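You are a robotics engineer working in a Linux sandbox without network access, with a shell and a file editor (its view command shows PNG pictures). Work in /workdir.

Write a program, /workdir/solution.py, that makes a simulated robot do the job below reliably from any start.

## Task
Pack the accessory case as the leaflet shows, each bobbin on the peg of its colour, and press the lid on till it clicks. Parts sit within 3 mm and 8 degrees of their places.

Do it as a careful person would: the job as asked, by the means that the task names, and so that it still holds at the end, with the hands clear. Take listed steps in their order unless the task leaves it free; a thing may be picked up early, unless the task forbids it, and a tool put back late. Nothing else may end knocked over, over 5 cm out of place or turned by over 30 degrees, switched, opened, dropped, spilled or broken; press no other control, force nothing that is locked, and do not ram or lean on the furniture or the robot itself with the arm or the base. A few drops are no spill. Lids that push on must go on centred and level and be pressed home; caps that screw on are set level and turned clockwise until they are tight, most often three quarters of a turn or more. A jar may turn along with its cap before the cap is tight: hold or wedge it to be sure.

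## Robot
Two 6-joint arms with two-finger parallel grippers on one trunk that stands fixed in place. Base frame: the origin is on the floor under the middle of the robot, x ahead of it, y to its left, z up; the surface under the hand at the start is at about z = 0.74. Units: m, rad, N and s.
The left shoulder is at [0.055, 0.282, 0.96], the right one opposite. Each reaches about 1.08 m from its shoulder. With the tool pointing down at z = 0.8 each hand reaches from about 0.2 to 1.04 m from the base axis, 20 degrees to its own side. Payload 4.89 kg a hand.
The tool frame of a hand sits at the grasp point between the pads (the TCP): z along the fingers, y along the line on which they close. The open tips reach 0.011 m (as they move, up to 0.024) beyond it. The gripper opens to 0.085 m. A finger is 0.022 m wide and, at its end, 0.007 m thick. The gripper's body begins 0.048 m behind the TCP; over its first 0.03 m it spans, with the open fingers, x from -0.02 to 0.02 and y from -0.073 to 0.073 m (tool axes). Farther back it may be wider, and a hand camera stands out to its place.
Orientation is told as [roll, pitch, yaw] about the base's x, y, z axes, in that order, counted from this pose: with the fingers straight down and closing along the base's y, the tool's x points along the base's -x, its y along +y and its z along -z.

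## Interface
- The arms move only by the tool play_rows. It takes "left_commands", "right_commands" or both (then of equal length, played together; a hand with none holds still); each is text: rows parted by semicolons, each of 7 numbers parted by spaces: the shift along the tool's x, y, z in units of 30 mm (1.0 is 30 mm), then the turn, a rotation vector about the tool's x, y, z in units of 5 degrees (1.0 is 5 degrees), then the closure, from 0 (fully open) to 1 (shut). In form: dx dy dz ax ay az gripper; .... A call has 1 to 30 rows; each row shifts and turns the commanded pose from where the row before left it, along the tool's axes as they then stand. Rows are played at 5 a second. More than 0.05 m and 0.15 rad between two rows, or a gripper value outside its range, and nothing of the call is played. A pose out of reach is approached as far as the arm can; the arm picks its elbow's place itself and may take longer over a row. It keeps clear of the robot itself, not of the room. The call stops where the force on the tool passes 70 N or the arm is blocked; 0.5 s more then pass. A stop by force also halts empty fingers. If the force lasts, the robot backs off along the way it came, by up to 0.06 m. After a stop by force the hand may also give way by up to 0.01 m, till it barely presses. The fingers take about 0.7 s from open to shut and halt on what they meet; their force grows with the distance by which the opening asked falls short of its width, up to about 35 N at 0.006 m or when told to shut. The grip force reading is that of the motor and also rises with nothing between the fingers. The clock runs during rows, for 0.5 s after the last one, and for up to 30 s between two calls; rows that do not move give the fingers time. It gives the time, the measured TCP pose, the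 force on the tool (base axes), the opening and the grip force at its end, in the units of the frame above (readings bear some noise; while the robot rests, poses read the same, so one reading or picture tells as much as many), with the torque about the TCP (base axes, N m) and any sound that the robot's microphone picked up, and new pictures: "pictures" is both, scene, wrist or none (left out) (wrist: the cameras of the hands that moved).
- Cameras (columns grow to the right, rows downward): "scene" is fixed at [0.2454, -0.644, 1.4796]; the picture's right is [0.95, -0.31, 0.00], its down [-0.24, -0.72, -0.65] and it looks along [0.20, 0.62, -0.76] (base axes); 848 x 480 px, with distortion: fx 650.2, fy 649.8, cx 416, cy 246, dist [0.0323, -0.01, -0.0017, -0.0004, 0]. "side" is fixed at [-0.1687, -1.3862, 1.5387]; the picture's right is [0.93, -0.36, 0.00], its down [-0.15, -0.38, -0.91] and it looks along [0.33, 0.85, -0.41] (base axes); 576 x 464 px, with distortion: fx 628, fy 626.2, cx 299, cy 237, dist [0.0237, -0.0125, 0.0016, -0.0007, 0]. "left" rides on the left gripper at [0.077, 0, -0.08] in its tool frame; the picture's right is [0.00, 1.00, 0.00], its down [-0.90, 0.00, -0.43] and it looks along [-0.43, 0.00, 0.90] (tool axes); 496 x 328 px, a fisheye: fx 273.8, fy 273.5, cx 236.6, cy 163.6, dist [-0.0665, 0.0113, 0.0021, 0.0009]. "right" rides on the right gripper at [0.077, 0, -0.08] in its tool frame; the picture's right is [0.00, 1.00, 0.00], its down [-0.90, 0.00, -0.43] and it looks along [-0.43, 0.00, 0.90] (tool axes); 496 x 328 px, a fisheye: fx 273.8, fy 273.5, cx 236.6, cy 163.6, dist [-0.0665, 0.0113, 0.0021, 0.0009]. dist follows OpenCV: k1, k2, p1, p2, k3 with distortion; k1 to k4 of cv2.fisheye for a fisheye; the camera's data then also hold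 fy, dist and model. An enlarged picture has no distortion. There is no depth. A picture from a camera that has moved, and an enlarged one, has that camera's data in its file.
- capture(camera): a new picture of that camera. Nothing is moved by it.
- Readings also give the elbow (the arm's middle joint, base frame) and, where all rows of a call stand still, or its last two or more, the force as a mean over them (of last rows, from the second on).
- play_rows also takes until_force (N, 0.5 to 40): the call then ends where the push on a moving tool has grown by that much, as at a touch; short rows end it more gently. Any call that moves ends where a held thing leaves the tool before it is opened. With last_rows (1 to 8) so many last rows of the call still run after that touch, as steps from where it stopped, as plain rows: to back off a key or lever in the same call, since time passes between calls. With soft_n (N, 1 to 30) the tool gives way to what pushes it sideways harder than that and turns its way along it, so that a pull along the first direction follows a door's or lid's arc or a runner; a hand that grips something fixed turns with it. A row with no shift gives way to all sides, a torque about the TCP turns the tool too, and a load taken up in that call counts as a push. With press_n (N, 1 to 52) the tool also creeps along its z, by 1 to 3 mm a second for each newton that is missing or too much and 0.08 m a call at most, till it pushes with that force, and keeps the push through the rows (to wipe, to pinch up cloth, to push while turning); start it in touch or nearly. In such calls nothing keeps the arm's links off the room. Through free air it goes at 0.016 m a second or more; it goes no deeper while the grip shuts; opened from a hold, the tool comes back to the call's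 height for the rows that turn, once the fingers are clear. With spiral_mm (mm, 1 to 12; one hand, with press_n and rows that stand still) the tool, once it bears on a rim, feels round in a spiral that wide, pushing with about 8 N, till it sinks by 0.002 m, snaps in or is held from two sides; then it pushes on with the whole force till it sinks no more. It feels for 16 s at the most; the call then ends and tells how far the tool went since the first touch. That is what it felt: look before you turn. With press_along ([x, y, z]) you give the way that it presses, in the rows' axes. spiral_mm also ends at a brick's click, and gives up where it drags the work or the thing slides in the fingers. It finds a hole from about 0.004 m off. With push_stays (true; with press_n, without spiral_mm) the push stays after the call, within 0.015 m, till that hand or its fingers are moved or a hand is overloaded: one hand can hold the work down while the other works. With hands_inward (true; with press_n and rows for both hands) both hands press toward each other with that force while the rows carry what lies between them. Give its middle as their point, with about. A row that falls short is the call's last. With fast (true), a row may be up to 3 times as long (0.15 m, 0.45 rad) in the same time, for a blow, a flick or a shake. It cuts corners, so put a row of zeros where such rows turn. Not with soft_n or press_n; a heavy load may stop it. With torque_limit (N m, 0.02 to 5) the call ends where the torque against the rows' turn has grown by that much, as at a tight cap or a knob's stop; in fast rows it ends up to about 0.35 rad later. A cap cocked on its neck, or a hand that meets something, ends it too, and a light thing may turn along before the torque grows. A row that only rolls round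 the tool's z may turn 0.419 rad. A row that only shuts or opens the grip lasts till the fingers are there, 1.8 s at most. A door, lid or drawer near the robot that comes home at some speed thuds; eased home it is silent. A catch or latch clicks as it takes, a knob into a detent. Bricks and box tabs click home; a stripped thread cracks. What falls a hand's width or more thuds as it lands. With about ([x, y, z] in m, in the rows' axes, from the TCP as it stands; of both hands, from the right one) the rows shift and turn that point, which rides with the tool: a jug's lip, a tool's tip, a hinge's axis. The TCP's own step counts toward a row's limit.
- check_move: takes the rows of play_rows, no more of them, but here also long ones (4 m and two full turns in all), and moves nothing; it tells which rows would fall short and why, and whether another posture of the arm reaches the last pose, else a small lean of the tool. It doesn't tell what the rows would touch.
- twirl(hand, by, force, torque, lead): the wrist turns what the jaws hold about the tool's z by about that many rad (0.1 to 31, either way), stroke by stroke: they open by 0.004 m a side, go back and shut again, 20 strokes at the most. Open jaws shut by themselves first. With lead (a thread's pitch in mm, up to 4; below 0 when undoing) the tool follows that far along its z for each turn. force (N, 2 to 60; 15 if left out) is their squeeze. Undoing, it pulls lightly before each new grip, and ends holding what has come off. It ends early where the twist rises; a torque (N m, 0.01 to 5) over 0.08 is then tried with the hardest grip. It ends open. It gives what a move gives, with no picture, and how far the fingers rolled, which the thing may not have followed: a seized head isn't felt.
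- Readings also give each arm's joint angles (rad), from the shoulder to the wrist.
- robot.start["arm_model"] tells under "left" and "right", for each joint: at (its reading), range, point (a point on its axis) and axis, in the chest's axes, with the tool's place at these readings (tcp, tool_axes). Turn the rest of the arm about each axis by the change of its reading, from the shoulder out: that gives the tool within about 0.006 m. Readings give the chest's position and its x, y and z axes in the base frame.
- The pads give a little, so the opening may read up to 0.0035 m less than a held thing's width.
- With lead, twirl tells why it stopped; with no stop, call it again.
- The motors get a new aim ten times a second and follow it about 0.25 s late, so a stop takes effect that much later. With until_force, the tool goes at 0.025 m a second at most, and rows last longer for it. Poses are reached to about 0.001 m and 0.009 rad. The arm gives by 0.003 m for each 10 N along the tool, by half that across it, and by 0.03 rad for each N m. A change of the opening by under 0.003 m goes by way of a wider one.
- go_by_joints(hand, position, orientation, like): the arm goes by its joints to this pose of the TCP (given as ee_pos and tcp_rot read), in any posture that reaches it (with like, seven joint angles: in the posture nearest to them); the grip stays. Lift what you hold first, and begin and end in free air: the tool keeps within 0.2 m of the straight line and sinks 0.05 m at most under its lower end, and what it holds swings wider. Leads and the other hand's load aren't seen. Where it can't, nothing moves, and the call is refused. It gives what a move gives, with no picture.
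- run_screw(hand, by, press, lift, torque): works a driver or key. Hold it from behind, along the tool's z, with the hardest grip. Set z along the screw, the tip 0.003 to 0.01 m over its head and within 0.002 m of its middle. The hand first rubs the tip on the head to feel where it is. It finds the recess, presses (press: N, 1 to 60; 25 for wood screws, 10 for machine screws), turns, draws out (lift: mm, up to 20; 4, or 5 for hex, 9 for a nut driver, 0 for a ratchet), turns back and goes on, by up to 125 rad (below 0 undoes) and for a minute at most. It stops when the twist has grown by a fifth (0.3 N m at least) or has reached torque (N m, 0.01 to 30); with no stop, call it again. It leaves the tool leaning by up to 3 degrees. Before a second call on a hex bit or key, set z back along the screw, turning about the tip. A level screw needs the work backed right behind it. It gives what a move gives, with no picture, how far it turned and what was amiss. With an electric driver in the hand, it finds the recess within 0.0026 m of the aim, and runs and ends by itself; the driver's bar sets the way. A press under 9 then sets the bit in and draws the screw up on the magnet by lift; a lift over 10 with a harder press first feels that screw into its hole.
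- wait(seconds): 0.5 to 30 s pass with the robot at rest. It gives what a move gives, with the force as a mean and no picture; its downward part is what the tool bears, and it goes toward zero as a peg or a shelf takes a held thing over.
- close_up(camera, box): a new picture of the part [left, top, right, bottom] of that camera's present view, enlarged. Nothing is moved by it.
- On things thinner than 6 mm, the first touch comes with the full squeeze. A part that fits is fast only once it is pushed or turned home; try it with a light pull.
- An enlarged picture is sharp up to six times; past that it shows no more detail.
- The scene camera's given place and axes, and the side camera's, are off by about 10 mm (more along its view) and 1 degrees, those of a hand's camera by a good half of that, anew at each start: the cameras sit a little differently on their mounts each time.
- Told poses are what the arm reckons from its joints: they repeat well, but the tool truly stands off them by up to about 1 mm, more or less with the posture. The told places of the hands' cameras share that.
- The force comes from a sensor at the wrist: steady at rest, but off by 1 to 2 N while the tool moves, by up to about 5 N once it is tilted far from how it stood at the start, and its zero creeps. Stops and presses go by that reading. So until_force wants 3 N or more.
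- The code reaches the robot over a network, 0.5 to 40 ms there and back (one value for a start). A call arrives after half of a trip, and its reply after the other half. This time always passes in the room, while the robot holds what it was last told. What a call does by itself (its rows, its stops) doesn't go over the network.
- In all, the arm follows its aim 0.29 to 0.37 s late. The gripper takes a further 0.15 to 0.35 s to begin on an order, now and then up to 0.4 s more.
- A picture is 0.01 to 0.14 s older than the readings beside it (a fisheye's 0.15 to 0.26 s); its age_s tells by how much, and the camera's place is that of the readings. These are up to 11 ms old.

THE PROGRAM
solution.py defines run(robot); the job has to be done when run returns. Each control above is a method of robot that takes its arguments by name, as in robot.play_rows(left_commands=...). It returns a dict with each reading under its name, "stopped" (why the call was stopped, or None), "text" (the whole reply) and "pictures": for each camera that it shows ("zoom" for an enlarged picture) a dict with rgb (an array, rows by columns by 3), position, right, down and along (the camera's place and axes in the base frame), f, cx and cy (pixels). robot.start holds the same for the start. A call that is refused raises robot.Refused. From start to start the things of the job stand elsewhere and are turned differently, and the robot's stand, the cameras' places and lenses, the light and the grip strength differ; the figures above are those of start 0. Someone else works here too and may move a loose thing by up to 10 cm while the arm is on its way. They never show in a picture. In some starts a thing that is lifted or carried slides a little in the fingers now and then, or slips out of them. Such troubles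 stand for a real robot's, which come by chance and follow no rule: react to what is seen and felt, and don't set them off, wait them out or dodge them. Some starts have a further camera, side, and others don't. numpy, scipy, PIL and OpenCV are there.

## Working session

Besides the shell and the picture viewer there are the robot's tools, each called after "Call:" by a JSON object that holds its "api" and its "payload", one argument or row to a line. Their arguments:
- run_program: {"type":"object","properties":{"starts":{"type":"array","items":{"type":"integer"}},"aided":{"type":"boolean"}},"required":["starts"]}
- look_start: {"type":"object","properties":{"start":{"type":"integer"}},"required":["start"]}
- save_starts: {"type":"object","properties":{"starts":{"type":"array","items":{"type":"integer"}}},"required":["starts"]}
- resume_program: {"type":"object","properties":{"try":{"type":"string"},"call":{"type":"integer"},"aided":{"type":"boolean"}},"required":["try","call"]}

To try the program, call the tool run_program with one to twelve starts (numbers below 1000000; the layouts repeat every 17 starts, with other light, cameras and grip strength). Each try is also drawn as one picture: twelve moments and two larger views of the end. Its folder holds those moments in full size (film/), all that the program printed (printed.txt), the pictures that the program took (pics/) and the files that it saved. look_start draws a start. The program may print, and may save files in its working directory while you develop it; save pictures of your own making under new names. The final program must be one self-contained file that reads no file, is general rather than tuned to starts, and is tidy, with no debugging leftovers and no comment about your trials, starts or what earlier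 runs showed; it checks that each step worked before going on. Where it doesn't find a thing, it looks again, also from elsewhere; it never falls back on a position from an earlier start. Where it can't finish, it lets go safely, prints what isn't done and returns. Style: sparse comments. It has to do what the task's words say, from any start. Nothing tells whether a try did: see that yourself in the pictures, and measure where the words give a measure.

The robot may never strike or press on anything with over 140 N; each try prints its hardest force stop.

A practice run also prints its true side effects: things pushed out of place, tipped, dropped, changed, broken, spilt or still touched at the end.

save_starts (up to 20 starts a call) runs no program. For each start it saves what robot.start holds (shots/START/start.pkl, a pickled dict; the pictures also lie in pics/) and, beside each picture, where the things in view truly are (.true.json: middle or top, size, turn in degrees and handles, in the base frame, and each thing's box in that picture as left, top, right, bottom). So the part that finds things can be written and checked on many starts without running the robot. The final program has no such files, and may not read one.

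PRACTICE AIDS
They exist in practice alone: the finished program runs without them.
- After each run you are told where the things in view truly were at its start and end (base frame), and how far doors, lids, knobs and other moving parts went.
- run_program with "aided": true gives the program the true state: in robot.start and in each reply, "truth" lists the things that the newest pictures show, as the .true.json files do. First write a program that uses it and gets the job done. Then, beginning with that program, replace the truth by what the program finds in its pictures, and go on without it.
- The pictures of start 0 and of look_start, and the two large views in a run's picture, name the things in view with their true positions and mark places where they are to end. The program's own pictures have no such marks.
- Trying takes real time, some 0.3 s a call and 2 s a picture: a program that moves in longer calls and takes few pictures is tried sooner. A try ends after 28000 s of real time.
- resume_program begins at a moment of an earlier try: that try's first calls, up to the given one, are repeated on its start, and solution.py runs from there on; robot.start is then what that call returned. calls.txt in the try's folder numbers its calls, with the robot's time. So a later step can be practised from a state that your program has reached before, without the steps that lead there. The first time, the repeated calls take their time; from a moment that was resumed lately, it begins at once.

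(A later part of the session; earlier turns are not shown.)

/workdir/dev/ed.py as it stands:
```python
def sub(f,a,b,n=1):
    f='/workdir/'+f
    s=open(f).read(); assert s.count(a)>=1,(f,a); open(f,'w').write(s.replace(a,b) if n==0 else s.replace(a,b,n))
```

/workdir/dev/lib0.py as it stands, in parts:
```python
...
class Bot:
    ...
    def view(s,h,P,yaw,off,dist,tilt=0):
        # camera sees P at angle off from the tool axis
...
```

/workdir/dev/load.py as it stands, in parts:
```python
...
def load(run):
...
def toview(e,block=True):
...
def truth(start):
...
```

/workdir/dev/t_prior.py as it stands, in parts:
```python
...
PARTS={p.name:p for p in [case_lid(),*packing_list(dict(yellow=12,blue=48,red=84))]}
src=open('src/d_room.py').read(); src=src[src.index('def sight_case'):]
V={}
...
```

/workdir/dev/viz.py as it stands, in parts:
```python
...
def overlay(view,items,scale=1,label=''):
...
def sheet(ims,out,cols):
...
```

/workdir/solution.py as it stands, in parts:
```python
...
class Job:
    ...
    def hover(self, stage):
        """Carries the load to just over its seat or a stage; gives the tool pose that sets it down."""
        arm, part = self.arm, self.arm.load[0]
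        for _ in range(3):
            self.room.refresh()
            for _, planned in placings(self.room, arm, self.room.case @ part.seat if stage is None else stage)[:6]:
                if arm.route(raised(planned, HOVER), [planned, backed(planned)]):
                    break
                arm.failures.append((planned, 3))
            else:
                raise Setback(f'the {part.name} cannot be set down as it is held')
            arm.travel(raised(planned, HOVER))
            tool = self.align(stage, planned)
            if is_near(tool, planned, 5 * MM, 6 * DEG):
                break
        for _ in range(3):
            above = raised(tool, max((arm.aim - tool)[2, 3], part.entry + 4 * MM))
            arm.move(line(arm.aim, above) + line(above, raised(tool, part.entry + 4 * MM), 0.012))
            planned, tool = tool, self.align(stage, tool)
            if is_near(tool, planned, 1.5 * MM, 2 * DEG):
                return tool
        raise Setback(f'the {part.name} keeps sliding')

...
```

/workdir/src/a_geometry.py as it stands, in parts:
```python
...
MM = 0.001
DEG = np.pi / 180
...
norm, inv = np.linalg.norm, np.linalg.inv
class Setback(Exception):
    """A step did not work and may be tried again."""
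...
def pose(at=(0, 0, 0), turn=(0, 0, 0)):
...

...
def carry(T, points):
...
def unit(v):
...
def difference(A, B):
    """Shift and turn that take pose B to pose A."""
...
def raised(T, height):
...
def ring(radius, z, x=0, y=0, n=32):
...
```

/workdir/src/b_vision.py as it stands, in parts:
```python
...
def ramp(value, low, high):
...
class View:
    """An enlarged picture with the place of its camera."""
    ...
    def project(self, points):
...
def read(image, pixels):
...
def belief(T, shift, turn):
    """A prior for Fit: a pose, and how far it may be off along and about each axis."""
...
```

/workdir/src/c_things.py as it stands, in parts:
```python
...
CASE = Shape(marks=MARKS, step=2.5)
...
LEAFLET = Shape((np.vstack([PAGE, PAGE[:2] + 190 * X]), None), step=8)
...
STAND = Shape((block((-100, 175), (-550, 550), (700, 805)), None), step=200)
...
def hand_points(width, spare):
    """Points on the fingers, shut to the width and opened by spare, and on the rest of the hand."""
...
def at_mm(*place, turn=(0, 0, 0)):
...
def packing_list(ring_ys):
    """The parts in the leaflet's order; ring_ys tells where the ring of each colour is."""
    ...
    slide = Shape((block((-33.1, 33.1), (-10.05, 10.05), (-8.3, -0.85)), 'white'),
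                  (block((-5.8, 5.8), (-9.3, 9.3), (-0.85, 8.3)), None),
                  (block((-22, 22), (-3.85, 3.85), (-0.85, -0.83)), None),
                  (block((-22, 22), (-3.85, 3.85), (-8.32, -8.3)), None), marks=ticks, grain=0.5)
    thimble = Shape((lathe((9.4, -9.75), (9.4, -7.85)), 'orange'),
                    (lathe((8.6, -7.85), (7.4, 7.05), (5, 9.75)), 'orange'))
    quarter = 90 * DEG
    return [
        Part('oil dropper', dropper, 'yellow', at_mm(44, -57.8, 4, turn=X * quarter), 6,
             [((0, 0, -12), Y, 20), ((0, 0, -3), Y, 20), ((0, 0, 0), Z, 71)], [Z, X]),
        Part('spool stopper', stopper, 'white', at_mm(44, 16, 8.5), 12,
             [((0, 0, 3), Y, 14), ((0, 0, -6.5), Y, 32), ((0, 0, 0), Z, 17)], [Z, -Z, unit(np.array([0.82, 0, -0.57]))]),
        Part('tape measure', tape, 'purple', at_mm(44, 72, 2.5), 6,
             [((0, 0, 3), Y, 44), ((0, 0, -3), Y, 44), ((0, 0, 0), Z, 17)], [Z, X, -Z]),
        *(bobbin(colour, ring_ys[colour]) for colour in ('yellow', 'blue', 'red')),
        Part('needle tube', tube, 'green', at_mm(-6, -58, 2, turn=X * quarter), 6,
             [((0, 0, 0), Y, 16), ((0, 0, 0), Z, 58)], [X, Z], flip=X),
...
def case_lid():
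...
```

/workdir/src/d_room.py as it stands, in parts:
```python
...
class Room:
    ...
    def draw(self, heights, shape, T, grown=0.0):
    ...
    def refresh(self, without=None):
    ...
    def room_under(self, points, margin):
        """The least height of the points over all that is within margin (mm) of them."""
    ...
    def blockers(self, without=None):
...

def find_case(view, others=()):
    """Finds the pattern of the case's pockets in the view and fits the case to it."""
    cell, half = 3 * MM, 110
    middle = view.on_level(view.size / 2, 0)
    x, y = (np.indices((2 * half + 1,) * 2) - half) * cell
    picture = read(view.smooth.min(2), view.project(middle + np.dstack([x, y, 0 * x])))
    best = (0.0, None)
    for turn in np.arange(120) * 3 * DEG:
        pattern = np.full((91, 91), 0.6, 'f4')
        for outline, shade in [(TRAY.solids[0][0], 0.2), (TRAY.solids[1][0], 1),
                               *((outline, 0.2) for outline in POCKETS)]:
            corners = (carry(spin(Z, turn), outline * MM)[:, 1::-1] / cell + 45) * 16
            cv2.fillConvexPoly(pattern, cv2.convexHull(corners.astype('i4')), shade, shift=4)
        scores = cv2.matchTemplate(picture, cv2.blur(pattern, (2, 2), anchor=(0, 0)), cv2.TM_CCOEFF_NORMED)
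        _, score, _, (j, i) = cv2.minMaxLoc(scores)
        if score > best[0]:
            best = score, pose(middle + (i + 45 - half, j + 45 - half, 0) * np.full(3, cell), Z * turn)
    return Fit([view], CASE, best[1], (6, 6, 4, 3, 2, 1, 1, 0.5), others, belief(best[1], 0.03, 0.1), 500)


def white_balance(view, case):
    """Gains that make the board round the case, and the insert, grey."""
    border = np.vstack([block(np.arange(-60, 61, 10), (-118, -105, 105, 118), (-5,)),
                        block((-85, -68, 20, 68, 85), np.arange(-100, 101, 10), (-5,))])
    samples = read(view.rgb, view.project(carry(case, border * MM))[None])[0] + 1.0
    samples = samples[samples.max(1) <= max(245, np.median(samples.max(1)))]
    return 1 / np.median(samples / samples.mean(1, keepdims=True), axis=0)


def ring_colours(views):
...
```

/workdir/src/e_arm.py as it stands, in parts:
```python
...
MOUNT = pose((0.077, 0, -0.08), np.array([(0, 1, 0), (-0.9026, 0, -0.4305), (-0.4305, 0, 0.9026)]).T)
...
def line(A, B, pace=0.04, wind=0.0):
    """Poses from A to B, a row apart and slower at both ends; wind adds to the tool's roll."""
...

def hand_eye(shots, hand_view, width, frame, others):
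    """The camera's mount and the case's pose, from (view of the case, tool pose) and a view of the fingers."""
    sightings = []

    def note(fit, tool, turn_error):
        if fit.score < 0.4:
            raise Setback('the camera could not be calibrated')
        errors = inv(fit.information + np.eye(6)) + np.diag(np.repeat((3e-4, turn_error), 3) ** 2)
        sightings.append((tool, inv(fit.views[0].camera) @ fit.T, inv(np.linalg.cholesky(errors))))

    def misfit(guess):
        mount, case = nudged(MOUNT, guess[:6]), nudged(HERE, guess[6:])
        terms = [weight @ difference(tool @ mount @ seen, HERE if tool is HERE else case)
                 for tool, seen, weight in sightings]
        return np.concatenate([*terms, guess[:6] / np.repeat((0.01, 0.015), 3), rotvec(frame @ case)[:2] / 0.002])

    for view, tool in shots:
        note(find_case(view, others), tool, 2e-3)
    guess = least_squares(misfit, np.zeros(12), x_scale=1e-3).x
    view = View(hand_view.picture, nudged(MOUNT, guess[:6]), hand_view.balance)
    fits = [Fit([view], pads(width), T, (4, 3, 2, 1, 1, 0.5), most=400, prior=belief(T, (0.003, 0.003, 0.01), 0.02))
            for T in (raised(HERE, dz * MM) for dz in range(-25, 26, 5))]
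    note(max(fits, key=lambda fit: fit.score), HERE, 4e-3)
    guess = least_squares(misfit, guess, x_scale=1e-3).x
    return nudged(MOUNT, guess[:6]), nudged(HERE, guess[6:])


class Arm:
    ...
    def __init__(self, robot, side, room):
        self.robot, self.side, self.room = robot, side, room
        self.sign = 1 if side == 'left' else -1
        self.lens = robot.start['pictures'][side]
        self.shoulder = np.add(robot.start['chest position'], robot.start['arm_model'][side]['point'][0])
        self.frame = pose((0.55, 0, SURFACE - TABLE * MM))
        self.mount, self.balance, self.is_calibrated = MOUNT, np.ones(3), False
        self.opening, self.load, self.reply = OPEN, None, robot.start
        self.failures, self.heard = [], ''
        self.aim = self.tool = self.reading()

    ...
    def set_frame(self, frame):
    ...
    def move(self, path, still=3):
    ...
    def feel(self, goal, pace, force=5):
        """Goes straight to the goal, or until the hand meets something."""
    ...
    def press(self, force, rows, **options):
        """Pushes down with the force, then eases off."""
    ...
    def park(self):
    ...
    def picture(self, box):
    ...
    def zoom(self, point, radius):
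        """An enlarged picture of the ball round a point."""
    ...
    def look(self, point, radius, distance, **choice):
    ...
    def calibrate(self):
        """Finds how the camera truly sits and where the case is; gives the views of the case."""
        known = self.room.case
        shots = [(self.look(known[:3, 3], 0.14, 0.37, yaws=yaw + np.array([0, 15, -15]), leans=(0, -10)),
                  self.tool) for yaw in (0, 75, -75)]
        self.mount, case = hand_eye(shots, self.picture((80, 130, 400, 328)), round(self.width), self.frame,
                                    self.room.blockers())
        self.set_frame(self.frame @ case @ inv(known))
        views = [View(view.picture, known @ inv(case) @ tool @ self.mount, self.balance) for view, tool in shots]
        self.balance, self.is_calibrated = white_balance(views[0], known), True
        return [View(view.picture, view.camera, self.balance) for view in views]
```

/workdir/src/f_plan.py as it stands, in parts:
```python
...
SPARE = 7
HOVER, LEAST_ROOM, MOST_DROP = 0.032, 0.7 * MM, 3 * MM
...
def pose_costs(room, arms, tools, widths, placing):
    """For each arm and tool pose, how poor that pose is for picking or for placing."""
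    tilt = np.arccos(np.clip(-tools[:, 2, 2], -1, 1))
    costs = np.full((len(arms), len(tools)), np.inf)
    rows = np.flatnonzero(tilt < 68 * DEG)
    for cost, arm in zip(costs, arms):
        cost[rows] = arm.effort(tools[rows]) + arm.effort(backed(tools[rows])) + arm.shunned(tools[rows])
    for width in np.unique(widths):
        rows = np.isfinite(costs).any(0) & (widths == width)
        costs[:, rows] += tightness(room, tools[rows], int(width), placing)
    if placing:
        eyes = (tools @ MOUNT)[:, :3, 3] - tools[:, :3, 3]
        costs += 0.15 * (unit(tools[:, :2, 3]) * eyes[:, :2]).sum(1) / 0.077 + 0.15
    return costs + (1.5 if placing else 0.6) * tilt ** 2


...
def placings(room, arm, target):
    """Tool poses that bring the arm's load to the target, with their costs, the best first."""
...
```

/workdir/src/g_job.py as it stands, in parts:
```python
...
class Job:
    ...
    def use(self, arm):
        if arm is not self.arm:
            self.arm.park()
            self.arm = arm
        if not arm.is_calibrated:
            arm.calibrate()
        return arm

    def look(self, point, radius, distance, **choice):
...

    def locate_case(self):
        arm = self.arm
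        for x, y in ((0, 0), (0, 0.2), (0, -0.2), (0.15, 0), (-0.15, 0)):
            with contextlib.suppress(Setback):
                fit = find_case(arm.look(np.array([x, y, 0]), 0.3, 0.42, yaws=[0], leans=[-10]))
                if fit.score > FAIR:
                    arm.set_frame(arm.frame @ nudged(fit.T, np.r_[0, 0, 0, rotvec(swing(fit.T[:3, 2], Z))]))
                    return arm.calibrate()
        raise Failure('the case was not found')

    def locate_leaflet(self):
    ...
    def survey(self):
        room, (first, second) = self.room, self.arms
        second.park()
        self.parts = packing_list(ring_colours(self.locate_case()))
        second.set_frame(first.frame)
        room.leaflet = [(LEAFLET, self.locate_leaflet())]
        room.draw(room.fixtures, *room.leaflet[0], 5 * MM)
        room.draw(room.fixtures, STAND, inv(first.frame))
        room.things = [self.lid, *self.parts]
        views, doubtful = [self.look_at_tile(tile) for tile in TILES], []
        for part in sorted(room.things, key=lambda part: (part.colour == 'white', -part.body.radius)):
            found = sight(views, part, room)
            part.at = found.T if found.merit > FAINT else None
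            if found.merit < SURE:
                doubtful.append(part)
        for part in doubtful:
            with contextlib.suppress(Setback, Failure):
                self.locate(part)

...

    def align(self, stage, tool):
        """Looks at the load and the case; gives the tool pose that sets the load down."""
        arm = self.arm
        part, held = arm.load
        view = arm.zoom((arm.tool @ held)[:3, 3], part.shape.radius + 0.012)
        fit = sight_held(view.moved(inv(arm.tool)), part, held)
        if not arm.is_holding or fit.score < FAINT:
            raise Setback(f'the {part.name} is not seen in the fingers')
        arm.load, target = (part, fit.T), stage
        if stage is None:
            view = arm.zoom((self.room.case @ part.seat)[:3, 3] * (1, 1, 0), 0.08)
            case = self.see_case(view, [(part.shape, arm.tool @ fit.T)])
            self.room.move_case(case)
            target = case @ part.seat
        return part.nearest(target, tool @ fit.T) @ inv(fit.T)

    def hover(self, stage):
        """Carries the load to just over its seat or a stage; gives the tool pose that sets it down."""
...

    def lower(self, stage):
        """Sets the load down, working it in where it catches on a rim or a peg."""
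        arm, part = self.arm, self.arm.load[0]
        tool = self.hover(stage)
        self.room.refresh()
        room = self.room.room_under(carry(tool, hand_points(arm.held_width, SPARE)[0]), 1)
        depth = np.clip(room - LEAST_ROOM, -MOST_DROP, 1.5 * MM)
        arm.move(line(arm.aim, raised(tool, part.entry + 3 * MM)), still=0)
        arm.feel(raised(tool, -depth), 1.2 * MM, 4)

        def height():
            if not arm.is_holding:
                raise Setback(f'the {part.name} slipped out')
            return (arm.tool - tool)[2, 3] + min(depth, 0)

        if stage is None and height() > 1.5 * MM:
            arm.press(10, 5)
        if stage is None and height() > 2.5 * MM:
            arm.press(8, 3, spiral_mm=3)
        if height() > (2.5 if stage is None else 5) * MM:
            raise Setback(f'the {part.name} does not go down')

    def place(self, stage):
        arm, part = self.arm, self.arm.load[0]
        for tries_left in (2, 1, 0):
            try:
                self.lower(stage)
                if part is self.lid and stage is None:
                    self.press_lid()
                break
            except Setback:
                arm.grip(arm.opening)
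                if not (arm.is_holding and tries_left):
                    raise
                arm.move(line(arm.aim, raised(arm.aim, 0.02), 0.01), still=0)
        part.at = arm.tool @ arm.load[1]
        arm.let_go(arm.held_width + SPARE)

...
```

```bash
cd /workdir; cat dev/t_fc.py; cat dev/viz.py | head -40; cat > dev/t_cal3.py <<'EOF'
exec(open('/workdir/dev/load.py').read())
np.set_printoptions(precision=1,suppress=True)
P={p.name:p for p in [case_lid(),*packing_list(dict(yellow=12,blue=48,red=84))]}
L=load('runs/017_start38')['log'];ims=[]
for i,e in enumerate(L):
    if 'calibrate' in e['by'][:4] and e['side']=='right' and e['by'][1]=='look':
        v=toview(e);oth=[(P[k].shape,A) for k,A in e['things'].items() if A is not None]
        f=find_case(v,oth);d=difference(f.T,e['tray'])
        print(i,'%.2f'%f.score,d[:3]*1e3,d[3:]/DEG)
        if len(ims)<6: ims.append(overlay(v,[(CASE,f.T)],450/max(v.size),str(i)))
sheet(ims,'view/a.png',3)
EOF
OMP_NUM_THREADS=1 timeout 300 python dev/t_cal3.py
```

```text
exec(open('/workdir/dev/load.py').read())
np.set_printoptions(precision=1)
for run in sorted(glob.glob('runs/011*')):
    L=load(run)['log']
    for i,e in enumerate(L):
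        if 'strays' in e['by']:
            f=find_case(toview(e)); print(run[5:],i,difference(f.T,e['tray'])[:3]*1e3,difference(f.T,e['tray'])[3:]/DEG,'%.2f'%f.score)
import pickle,inspect
from PIL import Image,ImageDraw
def overlay(view,items,scale=1,label=''):
    im=cv2.resize(view.rgb,None,fx=scale,fy=scale,interpolation=cv2.INTER_CUBIC).copy()
    for k,(shape,T) in enumerate(items):
        e,o=visible_edges(view,shape,T,[],1500)
        if len(e)==0: continue
        for p,oo in zip(view.project(carry(T,e[:,:3])),o):
            cv2.circle(im,tuple(int(v) for v in ((p+.5)*scale-.5)*16),16,(0,255,0) if oo else (0,255,255),-1,cv2.LINE_AA,4)
    if label: cv2.putText(im,label,(3,14),0,.5,(255,0,255),1,cv2.LINE_AA)
    return im
def sheet(ims,out,cols):
    h=max(i.shape[0] for i in ims);w=max(i.shape[1] for i in ims);rows=(len(ims)+cols-1)//cols
    M=np.zeros((h*rows,w*cols,3),'u1')
    for j,im in enumerate(ims): M[j//cols*h:j//cols*h+im.shape[0],j%cols*w:j%cols*w+im.shape[1]]=im
    Image.fromarray(M).save(out)
139 0.69 [ 2.1 -0.3  1.4] [-2.8  3.3 -0.7]
140 0.61 [3.6 2.2 0.9] [ 0.8 -3.8 -0.4]
141 0.65 [ 0.4 -1.   2.6] [-2.   6.3 -0.4]
143 0.69 [ 2.4 -0.4  1.1] [-3.3  2.2 -0.8]
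144 0.62 [3.5 2.3 0.6] [ 0.9 -4.6 -0.3]
145 0.63 [ 0.6 -1.   3.4] [-3.   5.9 -0.4]
147 0.72 [ 2.1 -0.3  0.8] [-2.9  3.2 -0.8]
148 0.60 [3.3 2.3 0.8] [ 1.  -4.1 -0.3]
149 0.63 [ 0.8 -0.8  2.9] [-3.2  6.  -0.5]
151 0.70 [ 2.2 -0.4  0.5] [-3.   3.1 -0.8]
152 0.61 [3.3 2.  1. ] [ 0.6 -3.3 -0.4]
153 0.74 [ 1.8 -1.8 -3.1] [-3.6  2.2 -0.6]
155 0.71 [ 2.5 -0.3  0.8] [-3.2  2.4 -0.8]
156 0.60 [3.2 2.2 0.9] [ 1.  -4.1 -0.4]
157 0.75 [ 1.6 -1.5 -3.4] [-3.7  2.  -0.6]
159 0.72 [ 2.2 -0.4  0.6] [-2.9  3.2 -0.7]
160 0.61 [3.5 2.4 0.9] [ 0.9 -4.1 -0.4]
161 0.65 [ 0.7 -1.   1.7] [-2.7  6.1 -0.5]
163 0.71 [ 2.2 -0.3  0.6] [-2.9  3.3 -0.8]
164 0.60 [3.5 2.3 0.8] [ 0.9 -4.1 -0.4]
165 0.75 [ 1.6 -1.2 -3.1] [-3.9  2.6 -0.6]
167 0.71 [ 2.3 -0.4  0.2] [-3.1  3.1 -0.9]
168 0.61 [3.6 2.3 0.8] [ 1.  -4.1 -0.4]
169 0.64 [ 0.6 -0.9  2.6] [-2.8  6.5 -0.5]
171 0.64 [ 3.2 -0.7 -1.3] [ 2.4 -6.3  0.3]
172 0.60 [3.4 2.  1. ] [ 0.4 -2.9 -0.4]
173 0.65 [ 0.9 -1.2  0.7] [-2.6  6.6 -0.4]
```

View /workdir/view/a.png

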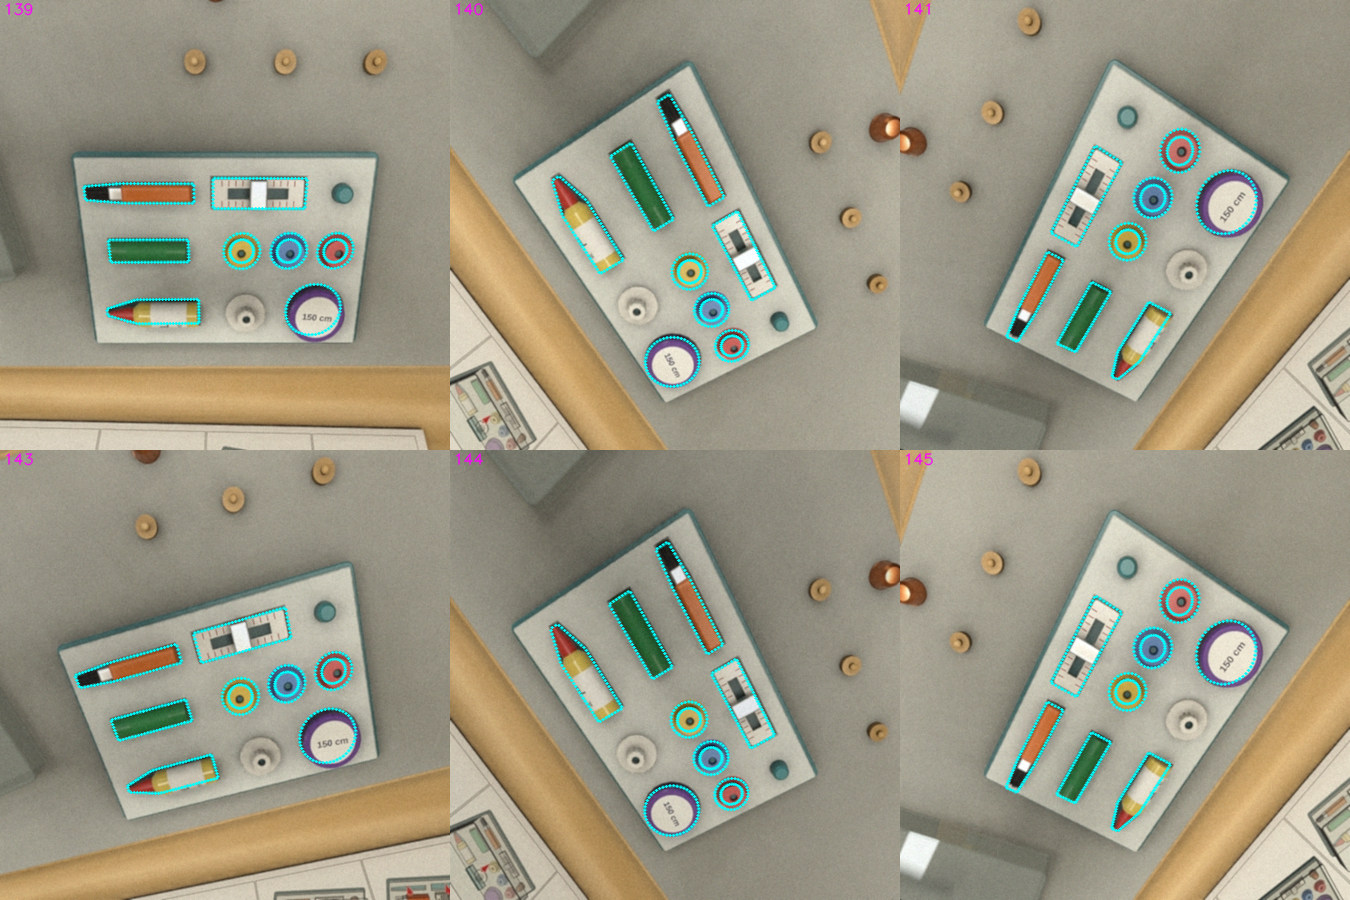

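```bash
cd /workdir; cp -r src /tmp/src_v6; cat dev/ed.py; cat > dev/t_cal4.py <<'EOF'
# residuals of hand_eye over logged first calibrations
exec(open('/workdir/dev/load.py').read())
np.set_printoptions(precision=1,suppress=True)
def one(r):
    L=load(r)['log'];out=[]
    idx=[i for i,e in enumerate(L) if e['by'][1]=='calibrate' or (e['by'][0]=='calibrate')]
    for i in idx[:2]:
        if i>30: continue
        shots=[(toview(e),e['tool']) for e in L[i-3:i]]
        try: m,c=hand_eye(shots,toview(L[i]),round(L[i]['width']),L[i]['case'],[])
        except Setback: out.append((r,i,'fail'));continue
        res=[]
        for v,t in shots:
            f=find_case(v);res.append(norm((t@m@inv(v.camera)@f.T-c)[:3,3])*1e3)
        out.append((r[5:],i,L[i]['side'],np.array(res),(L[i]['case']@c)[:3,3]*1e3))
    return out
import multiprocessing as mp
cv2.setNumThreads(1)
for o in mp.Pool(2).imap(one,sorted(r for a in sys.argv[1:] for r in glob.glob('runs/%s*'%a))):
    for x in o: print(*x)
EOF
python - <<'EOF'
import pickle
L=pickle.load(open('/workdir/runs/017_start38/log.pkl','rb'))['log']
for e in L[:7]: print(e['by'][:4])
EOF
```

```text
def sub(f,a,b,n=1):
    f='/workdir/'+f
    s=open(f).read(); assert s.count(a)>=1,(f,a); open(f,'w').write(s.replace(a,b) if n==0 else s.replace(a,b,n))
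['zoom', 'look', 'locate_case', 'survey']
['zoom', 'look', 'calibrate', 'locate_case']
['zoom', 'look', 'calibrate', 'locate_case']
['zoom', 'look', 'calibrate', 'locate_case']
['calibrate', 'locate_case', 'survey', 'do']
['zoom', 'look', 'locate_leaflet', 'survey']
['zoom', 'look', 'look', 'look_at_tile']
```

```bash
cd /workdir; sed -i "s/e\['by'\]\[1\]=='calibrate' or (e\['by'\]\[0\]=='calibrate')/e['by'][0]=='calibrate'/" dev/t_cal4.py; OMP_NUM_THREADS=1 timeout 550 python dev/t_cal4.py 010 011 014 017
```

```text
010_start34 4 left [0.2 0.3 0.1] [471.1   5.2 768.2]
010_start36 4 left [0.2 0.5 0.2] [619.3  55.  768. ]
010_start37 4 left [0.2 0.3 0.1] [469.    5.6 768.3]
010_start40 4 left [0.1 0.2 0.4] [670.5  55.8 769. ]
010_start44 4 left [0.3 0.5 0.1] [519.2 106.7 768.1]
010_start49 4 left [0.3 0.2 0.3] [670.6   4.9 768.1]
010_start49 20 right [0.4 0.3 0.1] [669.5   5.6 767.7]
011_start35 4 left [0.1 0.4 0.2] [571.6  55.5 768. ]
011_start38 4 left [0.2 0.3 0.1] [519.7 -94.8 768. ]
011_start39 4 left [0.2 0.2 0.2] [669.6 -46.9 768.3]
011_start39 18 right [0.2 0.1 0.1] [670.2 -45.1 768.3]
011_start41 4 left [0.3 0.5 0.1] [519.8 -95.4 768.1]
011_start42 4 left [0.4 0.4 0. ] [521.2   7.2 767.8]
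011_start43 4 left [0.3 0.2 0.5] [570.  105.8 767.7]
011_start45 4 left [0.4 0.3 0.5] [520.    4.5 765.3]
011_start46 4 left [0.3 0.3 0.1] [469.3   4.6 767.7]
011_start47 4 left [0.3 0.3 0.4] [569.9   4.2 768.4]
011_start48 4 left [0.2 0.3 0.1] [520.  -45.4 768.1]
011_start50 4 left [0.2 0.2 0.3] [620.5 -96.5 768.4]
011_start50 18 right [0.3 0.2 0.1] [620.1 -95.9 768.1]
011_start66 4 left [0.2 0.3 0.3] [669.    6.6 767.5]
011_start66 20 right [0.2 0.4 0.1] [668.8   4.1 767. ]
014_start51 4 left [0.3 0.3 0.1] [470.2   5.4 768.3]
014_start53 4 left [0.1 0.2 0.2] [620.   56.3 768.1]
014_start56 4 left [0.1 0.2 0.3] [670.8 -44.5 767.6]
014_start56 18 right [0.2 0.4 0.1] [670.7 -45.9 767.8]
014_start58 4 left [0.4 0.3 0.2] [519.2 -95.7 768.1]
014_start60 4 left [0.2 0.2 0.4] [569.4 103.9 768. ]
014_start66 4 left [0.2 0.2 0.4] [669.    6.6 767.5]
014_start66 20 right [0.2 0.4 0.1] [668.8   3.8 767.1]
017_start38 4 left [0.2 0.4 0.1] [519.7 -94.8 768. ]
017_start42 4 left [0.3 0.4 0. ] [521.1   7.1 767.8]
017_start45 4 left [0.4 0.3 0.4] [520.2   4.5 765.3]
017_start46 4 left [0.2 0.5 0.1] [469.2   4.9 767.7]
017_start51 4 left [0.3 0.3 0.1] [470.1   5.1 768.3]
017_start60 4 left [0.1 0.2 0.5] [569.3 103.9 768. ]
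```

```bash
cd /workdir; python - <<'EOF'
exec(open('dev/ed.py').read())
sub('src/g_job.py','''            self.arm = arm
        if not arm.is_calibrated:
            arm.calibrate()
        return arm
''','''            self.arm = arm
        return arm
''')
sub('src/g_job.py','''    def locate_case(self):
        arm = self.arm
        for x, y''','''    def locate_case(self, arm):
        """Finds the empty case with this arm and calibrates its camera there; gives views of the case."""
        self.use(arm)
        for x, y''')
sub('src/g_job.py','''        room, (first, second) = self.room, self.arms
        second.park()
        self.parts = packing_list(ring_colours(self.locate_case()))
        second.set_frame(first.frame)
        room.leaflet = [(LEAFLET, self.locate_leaflet())]
        room.draw(room.fixtures, *room.leaflet[0], 5 * MM)
        room.draw(room.fixtures, STAND, inv(first.frame))
        room.things = [self.lid, *self.parts]
''','''        room, (left, right) = self.room, self.arms
        right.park()
        self.parts = packing_list(ring_colours(self.locate_case(left)))
        room.leaflet = [(LEAFLET, self.locate_leaflet())]
        room.draw(room.fixtures, *room.leaflet[0], 5 * MM)
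        room.draw(room.fixtures, STAND, inv(left.frame))
        room.refresh()
        right.set_frame(left.frame)
        self.locate_case(right)
        self.use(left)
        room.things = [self.lid, *self.parts]
''')
sub('src/e_arm.py','''        self.mount, self.balance, self.is_calibrated = MOUNT, np.ones(3), False
''','''        self.mount, self.balance = MOUNT, np.ones(3)
''')
sub('src/e_arm.py','''        """Finds how the camera truly sits and where the case is; gives the views of the case."""
        known = self.room.case
        shots = [(self.look(known[:3, 3], 0.14, 0.37, yaws=yaw + np.array([0, 15, -15]), leans=(0, -10)),
                  self.tool) for yaw in (0, 75, -75)]
        self.mount, case = hand_eye(shots, self.picture((80, 130, 400, 328)), round(self.width), self.frame,
                                    self.room.blockers())
        self.set_frame(self.frame @ case @ inv(known))
        views = [View(view.picture, known @ inv(case) @ tool @ self.mount, self.balance) for view, tool in shots]
        self.balance, self.is_calibrated = white_balance(views[0], known), True
''','''        """Finds how the camera truly sits, and sets the frame on the case; gives the views of the case."""
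        shots = [(self.look(np.zeros(3), 0.14, 0.37, yaws=yaw + np.array([0, 15, -15]), leans=(0, -10)),
                  self.tool) for yaw in (0, 75, -75)]
        self.mount, case = hand_eye(shots, self.picture((80, 130, 400, 328)), round(self.width), self.frame)
        self.set_frame(self.frame @ case)
        views = [View(view.picture, inv(case) @ tool @ self.mount, self.balance) for view, tool in shots]
        self.balance = white_balance(views[0])
''')
sub('src/e_arm.py','def hand_eye(shots, hand_view, width, frame, others):','def hand_eye(shots, hand_view, width, frame):')
sub('src/e_arm.py','note(find_case(view, others), tool, 2e-3)','note(find_case(view), tool, 2e-3)')
sub('src/e_arm.py','''    guess = least_squares(misfit, guess, x_scale=1e-3).x
    return''','''    guess = least_squares(misfit, guess, x_scale=1e-3).x
    if np.abs(misfit(guess)).max() > 8:
        raise Setback('the views of the case disagree')
    return''')
sub('src/d_room.py','def find_case(view, others=()):','def find_case(view):')
sub('src/d_room.py','(6, 6, 4, 3, 2, 1, 1, 0.5), others, belief(best[1], 0.03, 0.1), 500)','(6, 6, 4, 3, 2, 1, 1, 0.5), prior=belief(best[1], 0.03, 0.1), most=500)')
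sub('src/d_room.py','def white_balance(view, case):','def white_balance(view):')
sub('src/d_room.py','view.project(carry(case, border * MM))','view.project(border * MM)')
sub('src/c_things.py','at_mm(44, -57.8, 4,','at_mm(44, -58.7, 4,')

s=open('src/g_job.py').read()
a=s.index('    def lower(self, stage):'); b=s.index('    def place(self, stage):')
s=s[:a]+'''    def sink(self, tool, target):
        """Lowers the load by feel; gives the height over its target at which the fingers should stop it."""
        arm, (part, held) = self.arm, self.arm.load
        self.room.refresh()
        hand = carry(tool, hand_points(arm.held_width, SPARE)[0])
        room = self.room.room_under(hand, 1) - (tool @ held - target)[2, 3]
        depth = np.clip(room - LEAST_ROOM, -MOST_DROP, 1.5 * MM)
        arm.move(line(arm.aim, raised(tool, part.entry + 3 * MM)), still=0)
        arm.feel(raised(tool, -depth), 1.2 * MM, 4)
        if not arm.is_holding:
            raise Setback(f'the {part.name} slipped out')
        return max(-depth, 0)

    def set_down(self, stage):
        tool = self.hover(stage)
        drop = self.sink(tool, stage)
        if (self.arm.tool - tool)[2, 3] > drop + 5 * MM:
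            raise Setback('something is in the way')

    def insert(self):
        """Lowers the load into its seat; where it catches on a rim or a peg, tries a little aside."""
        arm, part = self.arm, self.arm.load[0]
        for aside in (np.zeros(3), *ring(1.5 * MM, 0, n=4), np.zeros(3)):
            tool = pose(aside) @ self.hover(None)
            drop = self.sink(tool, part.seat)
            if (arm.tool - tool)[2, 3] > drop + 1.5 * MM:
                arm.press(10, 5)
            if (arm.tool - tool)[2, 3] < max(drop + 2.5 * MM, part.entry - 2.5 * MM):
                return
'''+s[b:]
print(s[a:b+200])
EOF
```

```text
    def sink(self, tool, target):
        """Lowers the load by feel; gives the height over its target at which the fingers should stop it."""
        arm, (part, held) = self.arm, self.arm.load
        self.room.refresh()
        hand = carry(tool, hand_points(arm.held_width, SPARE)[0])
        room = self.room.room_under(hand, 1) - (tool @ held - target)[2, 3]
        depth = np.clip(room - LEAST_ROOM, -MOST_DROP, 1.5 * MM)
        arm.move(line(arm.aim, raised(tool, part.entry + 3 * MM)), still=0)
        arm.feel(raised(tool, -depth), 1.2 * MM, 4)
        if not arm.is_holding:
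            raise Setback(f'the {part.name} slipped out')
        return max(-depth, 0)

    def set_down(self, stage):
        tool = self.hover(stage)
        drop = self.sink(tool, stage)
        if (self.arm.tool - tool)[2, 3] > drop + 5 * MM:
            raise Setback('something is in the way')

    def insert(self):
        """Lowers the load into its seat; where it catches on a rim or a peg, tries a little aside."""
        arm, part = self.arm, self.arm.load[0]
        for aside in (np.zeros(3), *ring(1.5 * MM, 0, n=4), np.zeros(3)):
            tool = pose(aside) @ self.h
```

```bash
cd /workdir; python - <<'EOF'
exec(open('dev/ed.py').read())
s=open('src/g_job.py').read()
a=s.index('    def lower(self, stage):'); b=s.index('    def place(self, stage):')
s=s[:a]+'''    def lower(self, stage):
        """Sets the load down by feel; where it catches on a rim or a peg, tries a little aside."""
        arm, part = self.arm, self.arm.load[0]
        tool = self.hover(stage)
        self.room.refresh()
        mapped = raised(tool, (self.target(stage) - tool @ arm.load[1])[2, 3])
        room = self.room.room_under(carry(mapped, hand_points(arm.held_width, SPARE)[0]), 1)
        depth = np.clip(room - LEAST_ROOM, -MOST_DROP, 1.5 * MM)
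        drop = max(-depth, 0)
        highest = max(drop + 2.5 * MM, part.entry - 2.5 * MM) if stage is None else drop + 5 * MM

        def height():
            if not arm.is_holding:
                raise Setback(f'the {part.name} slipped out')
            return (arm.tool - tool)[2, 3]

        for goal in (tool, *(pose(aside) @ tool for aside in ring(1.6 * MM, 0, n=6))):
            arm.move(line(arm.aim, raised(goal, part.entry + 3 * MM)), still=0)
            arm.feel(raised(goal, -depth), 1.2 * MM, 4)
            if stage is None and height() > drop + 1.5 * MM:
                arm.press(10, 5)
            if height() < highest:
                return
        arm.failures.append((tool, 1))
        raise Setback(f'the {part.name} does not go down')

'''+s[b:]
open('src/g_job.py','w').write(s)
sub('src/g_job.py','''    def align(self, stage, tool):''','''    def target(self, stage):
        return self.room.case @ self.arm.load[0].seat if stage is None else stage

    def align(self, stage, tool):''')
sub('src/g_job.py','placings(self.room, arm, self.room.case @ part.seat if stage is None else stage)[:6]','placings(self.room, arm, self.target(stage))[:6]')
sub('src/g_job.py','view = arm.zoom((self.room.case @ part.seat)[:3, 3] * (1, 1, 0), 0.08)','view = arm.zoom(self.target(stage)[:3, 3] * (1, 1, 0), 0.08)')
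sub('src/f_plan.py','''        eyes = (tools @ MOUNT)[:, :3, 3] - tools[:, :3, 3]
        costs += 0.15 * (unit(tools[:, :2, 3]) * eyes[:, :2]).sum(1) / 0.077 + 0.15
''','''        eyes = unit((tools @ MOUNT - tools)[:, :3, 3])
        costs += 0.15 + 0.22 * (unit(tools[:, :2, 3]) * eyes[:, :2]).sum(1) + 0.4 * ramp(eyes[:, 2], 0.5, 0.1)
''')
EOF
cat dev/t_plan.py; head -30 /tmp/p_new.txt; grep -n "is_calibrated\|find_case(\|hand_eye(\|white_balance(" src/*.py dev/log.py dev/t_plan.py dev/t_chain.py dev/t_mc.py
```

```text
__name__='x'
exec(open('/workdir/dev/t_sight.py').read())
__name__='__main__'
class R: pass
def one(r):
    room,views,T=setup(r);D=load(r);case=D['arms']['left'][0]
    rob=R();rob.start=pickle.load(open(f'shots/{startof(r)%17}/start.pkl','rb'))
    arms=[Arm(rob,s,room) for s in('left','right')]
    for a in arms: a.set_frame(case)
    room.draw(room.fixtures,*room.leaflet[0],5*MM);room.draw(room.fixtures,STAND,inv(case))
    f=f'/tmp/found_{startof(r)}.pkl'
    try: F=pickle.load(open(f,'rb'))
    except Exception:
        F={}
        for p in sorted(room.things,key=lambda part:(part.colour=='white',-part.body.radius)): F[p.name]=p.at=sight(views,p,room).T
        pickle.dump(F,open(f,'wb'))
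    for p in room.things: p.at=F[p.name]
    out=r+' case %s'%(case[:3,3]*1e3).round()
    for p in room.things[1:]+room.things[:1]:
      for hop in range(4):
        t=time.time();room.refresh(without=p)
        m=next(moves(room,arms,p,[0,1]),None)
        if m is None: out+='\n  %s NONE'%p.name
        else:
            tool=m.lying@m.grasp;m.arm.load=(p,inv(m.grasp));m.arm.opening=m.width-9;pl=[t for _,t in placings(room,m.arm,p.seat if m.stage is None else m.stage)];m.arm.load=None
            tl=lambda A:angle(A[:3,2],-Z)/DEG
            rm=lambda A,sp:room.room_under(carry(A,hand_points(m.width,sp)[0]),1)*1e3
            out+='\n  %-17s %s w%d/%d tilt %.0f eye %.0f room %.1f tipdepth %.1f %s | %s %.1fs'%(p.name,m.arm.side,m.width,m.opening,tl(tool),(tool@MOUNT)[2,3]*1e3,rm(tool,m.opening-m.width),fingertip(m.width)-inv(m.grasp)[2,3]*1e3,'seat' if m.stage is None else 'STAGE',' tilt %.0f eye %.0f room %.1f n%d'%(tl(pl[0]),(pl[0]@MOUNT)[2,3]*1e3,rm(pl[0],SPARE),len(pl)) if pl else 'NOPLACE',time.time()-t)
        if m is None or m.stage is None: break
        p.at=m.stage;out+=' up %.2f at %s'%(m.stage[2,2],(m.stage[:2,3]*1e3).round())
      p.at=p.seat;p.is_sharp=True
    return out
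import multiprocessing as mp
cv2.setNumThreads(1)
for txt in mp.Pool(2).imap(one,[r for r in RUNS if '005' not in r and(len(sys.argv)<2 or str(startof(r)) in sys.argv[1:])]): print(txt)
runs/007_start17 case [470.   4. 769.]
  oil dropper       left w20/34 tilt 60 eye 108 room 8.7 tipdepth 9.0 seat |  tilt 30 eye 56 room 0.4 n1 
  spool stopper     left w14/28 tilt 0 eye 82 room 5.4 tipdepth 3.0 seat |  tilt 0 eye 110 room 5.5 n23 
  tape measure      left w44/58 tilt 30 eye 45 room 6.0 tipdepth 1.9 seat |  tilt 30 eye 54 room 0.6 n19 
  yellow bobbin     left w20/34 tilt 0 eye 99 room 9.8 tipdepth 4.0 seat |  tilt 0 eye 106 room 1.9 n23 
  blue bobbin       left w20/34 tilt 1 eye 100 room 9.2 tipdepth 4.0 seat |  tilt 0 eye 106 room 1.9 n19 
  red bobbin        left w20/34 tilt 3 eye 102 room 9.3 tipdepth 4.0 seat |  tilt 0 eye 106 room 1.9 n19 
  needle tube       left w16/30 tilt 0 eye 98 room 8.5 tipdepth 3.0 seat |  tilt 0 eye 103 room -1.0 n2 
  cleaning brush    left w12/26 tilt 25 eye 109 room 6.6 tipdepth 4.0 seat |  tilt 30 eye 134 room 1.4 n1 
  buttonhole slide  left w19/33 tilt 1 eye 82 room 5.8 tipdepth 1.5 seat |  tilt 0 eye 105 room 0.8 n2 
  copper thimble    left w17/31 tilt 0 eye 93 room 3.6 tipdepth 6.0 seat |  tilt 0 eye 108 room 3.7 n23 
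  case lid          left w14/28 tilt 0 eye 124 room 34.8 tipdepth 5.5 seat |  tilt 0 eye 134 room 18.3 n2 
runs/007_start19 case [621.  56. 766.]
  oil dropper       left w20/34 tilt 60 eye 108 room 9.2 tipdepth 9.0 seat |  tilt 30 eye 56 room 0.4 n1 
  spool stopper     left w14/28 tilt 0 eye 95 room 5.7 tipdepth 3.0 seat |  tilt 0 eye 110 room 5.5 n23 
  tape measure      left w44/58 tilt 1 eye 95 room 7.1 tipdepth 1.5 seat |  tilt 0 eye 103 room 1.0 n23 
  yellow bobbin     left w20/34 tilt 0 eye 99 room 9.7 tipdepth 4.0 seat |  tilt 0 eye 106 room 1.9 n22 
  blue bobbin       left w20/34 tilt 1 eye 98 room 8.7 tipdepth 4.0 seat |  tilt 0 eye 106 room 1.9 n20 
  red bobbin        left w20/34 tilt 1 eye 96 room 8.9 tipdepth 4.0 seat |  tilt 0 eye 106 room 1.9 n20 
  needle tube       left w16/30 tilt 1 eye 99 room 8.8 tipdepth 3.0 seat |  tilt 0 eye 103 room -1.0 n2 
  cleaning brush    left w12/26 tilt 4 eye 95 room 5.3 tipdepth 1.0 seat |  tilt 0 eye 105 room 0.5 n1 
  buttonhole slide  left w66/80 tilt 0 eye 71 room 1.5 tipdepth 6.0 STAGE |  tilt 0 eye 85 room 2.3 n2 up 1.00 at [-92. 207.]
  buttonhole slide  left w19/33 tilt 0 eye 96 room 6.8 tipdepth 1.5 seat |  tilt 0 eye 105 room 0.8 n2 
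  copper thimble    left w17/31 tilt 8 eye 69 room 3.2 tipdepth 3.0 STAGE |  tilt 7 eye 84 room 3.9 n1 up -0.12 at [-92. 207.]
  copper thimble    left w17/31 tilt 37 eye 28 room 1.0 tipdepth 3.0 seat |  tilt 60 eye 127 room 0.2 n8 
  case lid          left w14/28 tilt 1 eye 124 room 35.3 tipdepth 5.5 seat |  tilt 0 eye 134 room 18.3 n2 
runs/007_start20 case [471.   5. 768.]
  oil dropper       left w20/34 tilt 60 eye 117 room 18.3 tipdepth 4.5 seat |  tilt 30 eye 56 room 0.4 n1 
  spool stopper     left w14/28 tilt 0 eye 95 room 5.6 tipdepth 3.0 seat |  tilt 0 eye 110 room 5.5 n23 
  tape measure      left w44/58 tilt 15 eye 72 room 6.9 tipdepth 0.1 seat |  tilt 15 eye 81 room 0.8 n22 
src/d_room.py:119:def find_case(view):
src/d_room.py:139:def white_balance(view):
src/e_arm.py:24:def hand_eye(shots, hand_view, width, frame):
src/e_arm.py:41:        note(find_case(view), tool, 2e-3)
src/e_arm.py:273:        self.mount, case = hand_eye(shots, self.picture((80, 130, 400, 328)), round(self.width), self.frame)
src/e_arm.py:276:        self.balance = white_balance(views[0])
src/g_job.py:40:                fit = find_case(arm.look(np.array([x, y, 0]), 0.3, 0.42, yaws=[0], leans=[-10]))
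src/g_job.py:89:            change = room.case @ inv(flattened(find_case(view).T))
```

```bash
cd /workdir; OMP_NUM_THREADS=1 timeout 550 python dev/t_plan.py > /tmp/p_v7.txt; diff <(sed -E 's/ [0-9.]+s( |$)/\1/; s/ n[0-9]+//' /tmp/p_new.txt) <(sed -E 's/ [0-9.]+s( |$)/\1/; s/ n[0-9]+//' /tmp/p_v7.txt) | cut -c1-170 | head -60; grep -c STAGE /tmp/p_new.txt /tmp/p_v7.txt; grep -c "NONE\|NOPLACE" /tmp/p_new.txt /tmp/p_v7.txt
sed -i "s/,L\[i\]\['case'\],\[\])/,L[i]['case'])/" dev/t_cal4.py
```

```text
2,12c2,12
<   oil dropper       left w20/34 tilt 60 eye 108 room 8.7 tipdepth 9.0 seat |  tilt 30 eye 56 room 0.4 
<   spool stopper     left w14/28 tilt 0 eye 82 room 5.4 tipdepth 3.0 seat |  tilt 0 eye 110 room 5.5 
<   tape measure      left w44/58 tilt 30 eye 45 room 6.0 tipdepth 1.9 seat |  tilt 30 eye 54 room 0.6 
<   yellow bobbin     left w20/34 tilt 0 eye 99 room 9.8 tipdepth 4.0 seat |  tilt 0 eye 106 room 1.9 
<   blue bobbin       left w20/34 tilt 1 eye 100 room 9.2 tipdepth 4.0 seat |  tilt 0 eye 106 room 1.9 
<   red bobbin        left w20/34 tilt 3 eye 102 room 9.3 tipdepth 4.0 seat |  tilt 0 eye 106 room 1.9 
<   needle tube       left w16/30 tilt 0 eye 98 room 8.5 tipdepth 3.0 seat |  tilt 0 eye 103 room -1.0 
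<   cleaning brush    left w12/26 tilt 25 eye 109 room 6.6 tipdepth 4.0 seat |  tilt 30 eye 134 room 1.4 
<   buttonhole slide  left w19/33 tilt 1 eye 82 room 5.8 tipdepth 1.5 seat |  tilt 0 eye 105 room 0.8 
<   copper thimble    left w17/31 tilt 0 eye 93 room 3.6 tipdepth 6.0 seat |  tilt 0 eye 108 room 3.7 
<   case lid          left w14/28 tilt 0 eye 124 room 34.8 tipdepth 5.5 seat |  tilt 0 eye 134 room 18.3 
---
>   oil dropper       left w20/34 tilt 60 eye 108 room 8.7 tipdepth 9.0 seat |  tilt 30 eye 56 room 0.4
>   spool stopper     left w14/28 tilt 0 eye 82 room 5.4 tipdepth 3.0 seat |  tilt 0 eye 110 room 5.5
>   tape measure      left w44/58 tilt 15 eye 72 room 6.2 tipdepth 0.1 seat |  tilt 15 eye 81 room 0.8
>   yellow bobbin     left w20/34 tilt 0 eye 99 room 9.8 tipdepth 4.0 seat |  tilt 0 eye 106 room 1.9
>   blue bobbin       left w20/34 tilt 1 eye 100 room 9.2 tipdepth 4.0 seat |  tilt 0 eye 106 room 1.9
>   red bobbin        left w20/34 tilt 3 eye 102 room 9.3 tipdepth 4.0 seat |  tilt 0 eye 106 room 1.9
>   needle tube       left w16/30 tilt 0 eye 98 room 8.5 tipdepth 3.0 seat |  tilt 0 eye 103 room -1.0
>   cleaning brush    left w12/26 tilt 25 eye 109 room 6.6 tipdepth 4.0 seat |  tilt 30 eye 134 room 1.4
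>   buttonhole slide  left w19/33 tilt 1 eye 82 room 5.8 tipdepth 1.5 seat |  tilt 0 eye 105 room 0.8
>   copper thimble    left w17/31 tilt 0 eye 93 room 3.6 tipdepth 6.0 seat |  tilt 0 eye 108 room 3.7
>   case lid          left w14/28 tilt 0 eye 124 room 34.8 tipdepth 5.5 seat |  tilt 0 eye 134 room 18.3
14,21c14,21
<   oil dropper       left w20/34 tilt 60 eye 108 room 9.2 tipdepth 9.0 seat |  tilt 30 eye 56 room 0.4 
<   spool stopper     left w14/28 tilt 0 eye 95 room 5.7 tipdepth 3.0 seat |  tilt 0 eye 110 room 5.5 
<   tape measure      left w44/58 tilt 1 eye 95 room 7.1 tipdepth 1.5 seat |  tilt 0 eye 103 room 1.0 
<   yellow bobbin     left w20/34 tilt 0 eye 99 room 9.7 tipdepth 4.0 seat |  tilt 0 eye 106 room 1.9 
<   blue bobbin       left w20/34 tilt 1 eye 98 room 8.7 tipdepth 4.0 seat |  tilt 0 eye 106 room 1.9 
<   red bobbin        left w20/34 tilt 1 eye 96 room 8.9 tipdepth 4.0 seat |  tilt 0 eye 106 room 1.9 
<   needle tube       left w16/30 tilt 1 eye 99 room 8.8 tipdepth 3.0 seat |  tilt 0 eye 103 room -1.0 
<   cleaning brush    left w12/26 tilt 4 eye 95 room 5.3 tipdepth 1.0 seat |  tilt 0 eye 105 room 0.5 
---
>   oil dropper       left w20/34 tilt 60 eye 108 room 9.2 tipdepth 9.0 seat |  tilt 30 eye 56 room 0.4
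>   spool stopper     left w14/28 tilt 0 eye 95 room 5.7 tipdepth 3.0 seat |  tilt 0 eye 110 room 5.5
>   tape measure      left w44/58 tilt 1 eye 95 room 7.1 tipdepth 1.5 seat |  tilt 0 eye 103 room 1.0
>   yellow bobbin     left w20/34 tilt 0 eye 99 room 9.7 tipdepth 4.0 seat |  tilt 0 eye 106 room 1.9
>   blue bobbin       left w20/34 tilt 1 eye 98 room 8.7 tipdepth 4.0 seat |  tilt 0 eye 106 room 1.9
>   red bobbin        left w20/34 tilt 1 eye 96 room 8.9 tipdepth 4.0 seat |  tilt 0 eye 106 room 1.9
>   needle tube       left w16/30 tilt 1 eye 99 room 8.8 tipdepth 3.0 seat |  tilt 0 eye 103 room -1.0
>   cleaning brush    left w12/26 tilt 4 eye 95 room 5.3 tipdepth 1.0 seat |  tilt 0 eye 105 room 0.5
23c23
<   buttonhole slide  left w19/33 tilt 0 eye 96 room 6.8 tipdepth 1.5 seat |  tilt 0 eye 105 room 0.8 
---
>   buttonhole slide  left w19/33 tilt 0 eye 96 room 6.8 tipdepth 1.5 seat |  tilt 0 eye 105 room 0.8
25,26c25,26
<   copper thimble    left w17/31 tilt 37 eye 28 room 1.0 tipdepth 3.0 seat |  tilt 60 eye 127 room 0.2 
<   case lid          left w14/28 tilt 1 eye 124 room 35.3 tipdepth 5.5 seat |  tilt 0 eye 134 room 18.3 
---
>   copper thimble    left w17/31 tilt 37 eye 28 room 1.0 tipdepth 3.0 seat |  tilt 60 eye 127 room 0.2
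>   case lid          left w14/28 tilt 1 eye 124 room 35.3 tipdepth 5.5 seat |  tilt 0 eye 134 room 18.3
28,38c28,38
<   oil dropper       left w20/34 tilt 60 eye 117 room 18.3 tipdepth 4.5 seat |  tilt 30 eye 56 room 0.4 
<   spool stopper     left w14/28 tilt 0 eye 95 room 5.6 tipdepth 3.0 seat |  tilt 0 eye 110 room 5.5 
<   tape measure      left w44/58 tilt 15 eye 72 room 6.9 tipdepth 0.1 seat |  tilt 15 eye 81 room 0.8 
<   yellow bobbin     left w20/34 tilt 0 eye 99 room 9.8 tipdepth 4.0 seat |  tilt 0 eye 106 room 1.9 
<   blue bobbin       left w20/34 tilt 1 eye 98 room 10.0 tipdepth 4.0 seat |  tilt 0 eye 106 room 1.9 
<   red bobbin        left w20/34 tilt 4 eye 98 room 9.4 tipdepth 4.0 seat |  tilt 0 eye 106 room 1.9 
<   needle tube       left w16/30 tilt 0 eye 99 room 8.9 tipdepth 3.0 seat |  tilt 0 eye 103 room -1.0 
/tmp/p_new.txt:4
/tmp/p_v7.txt:4
/tmp/p_new.txt:0
/tmp/p_v7.txt:0
```

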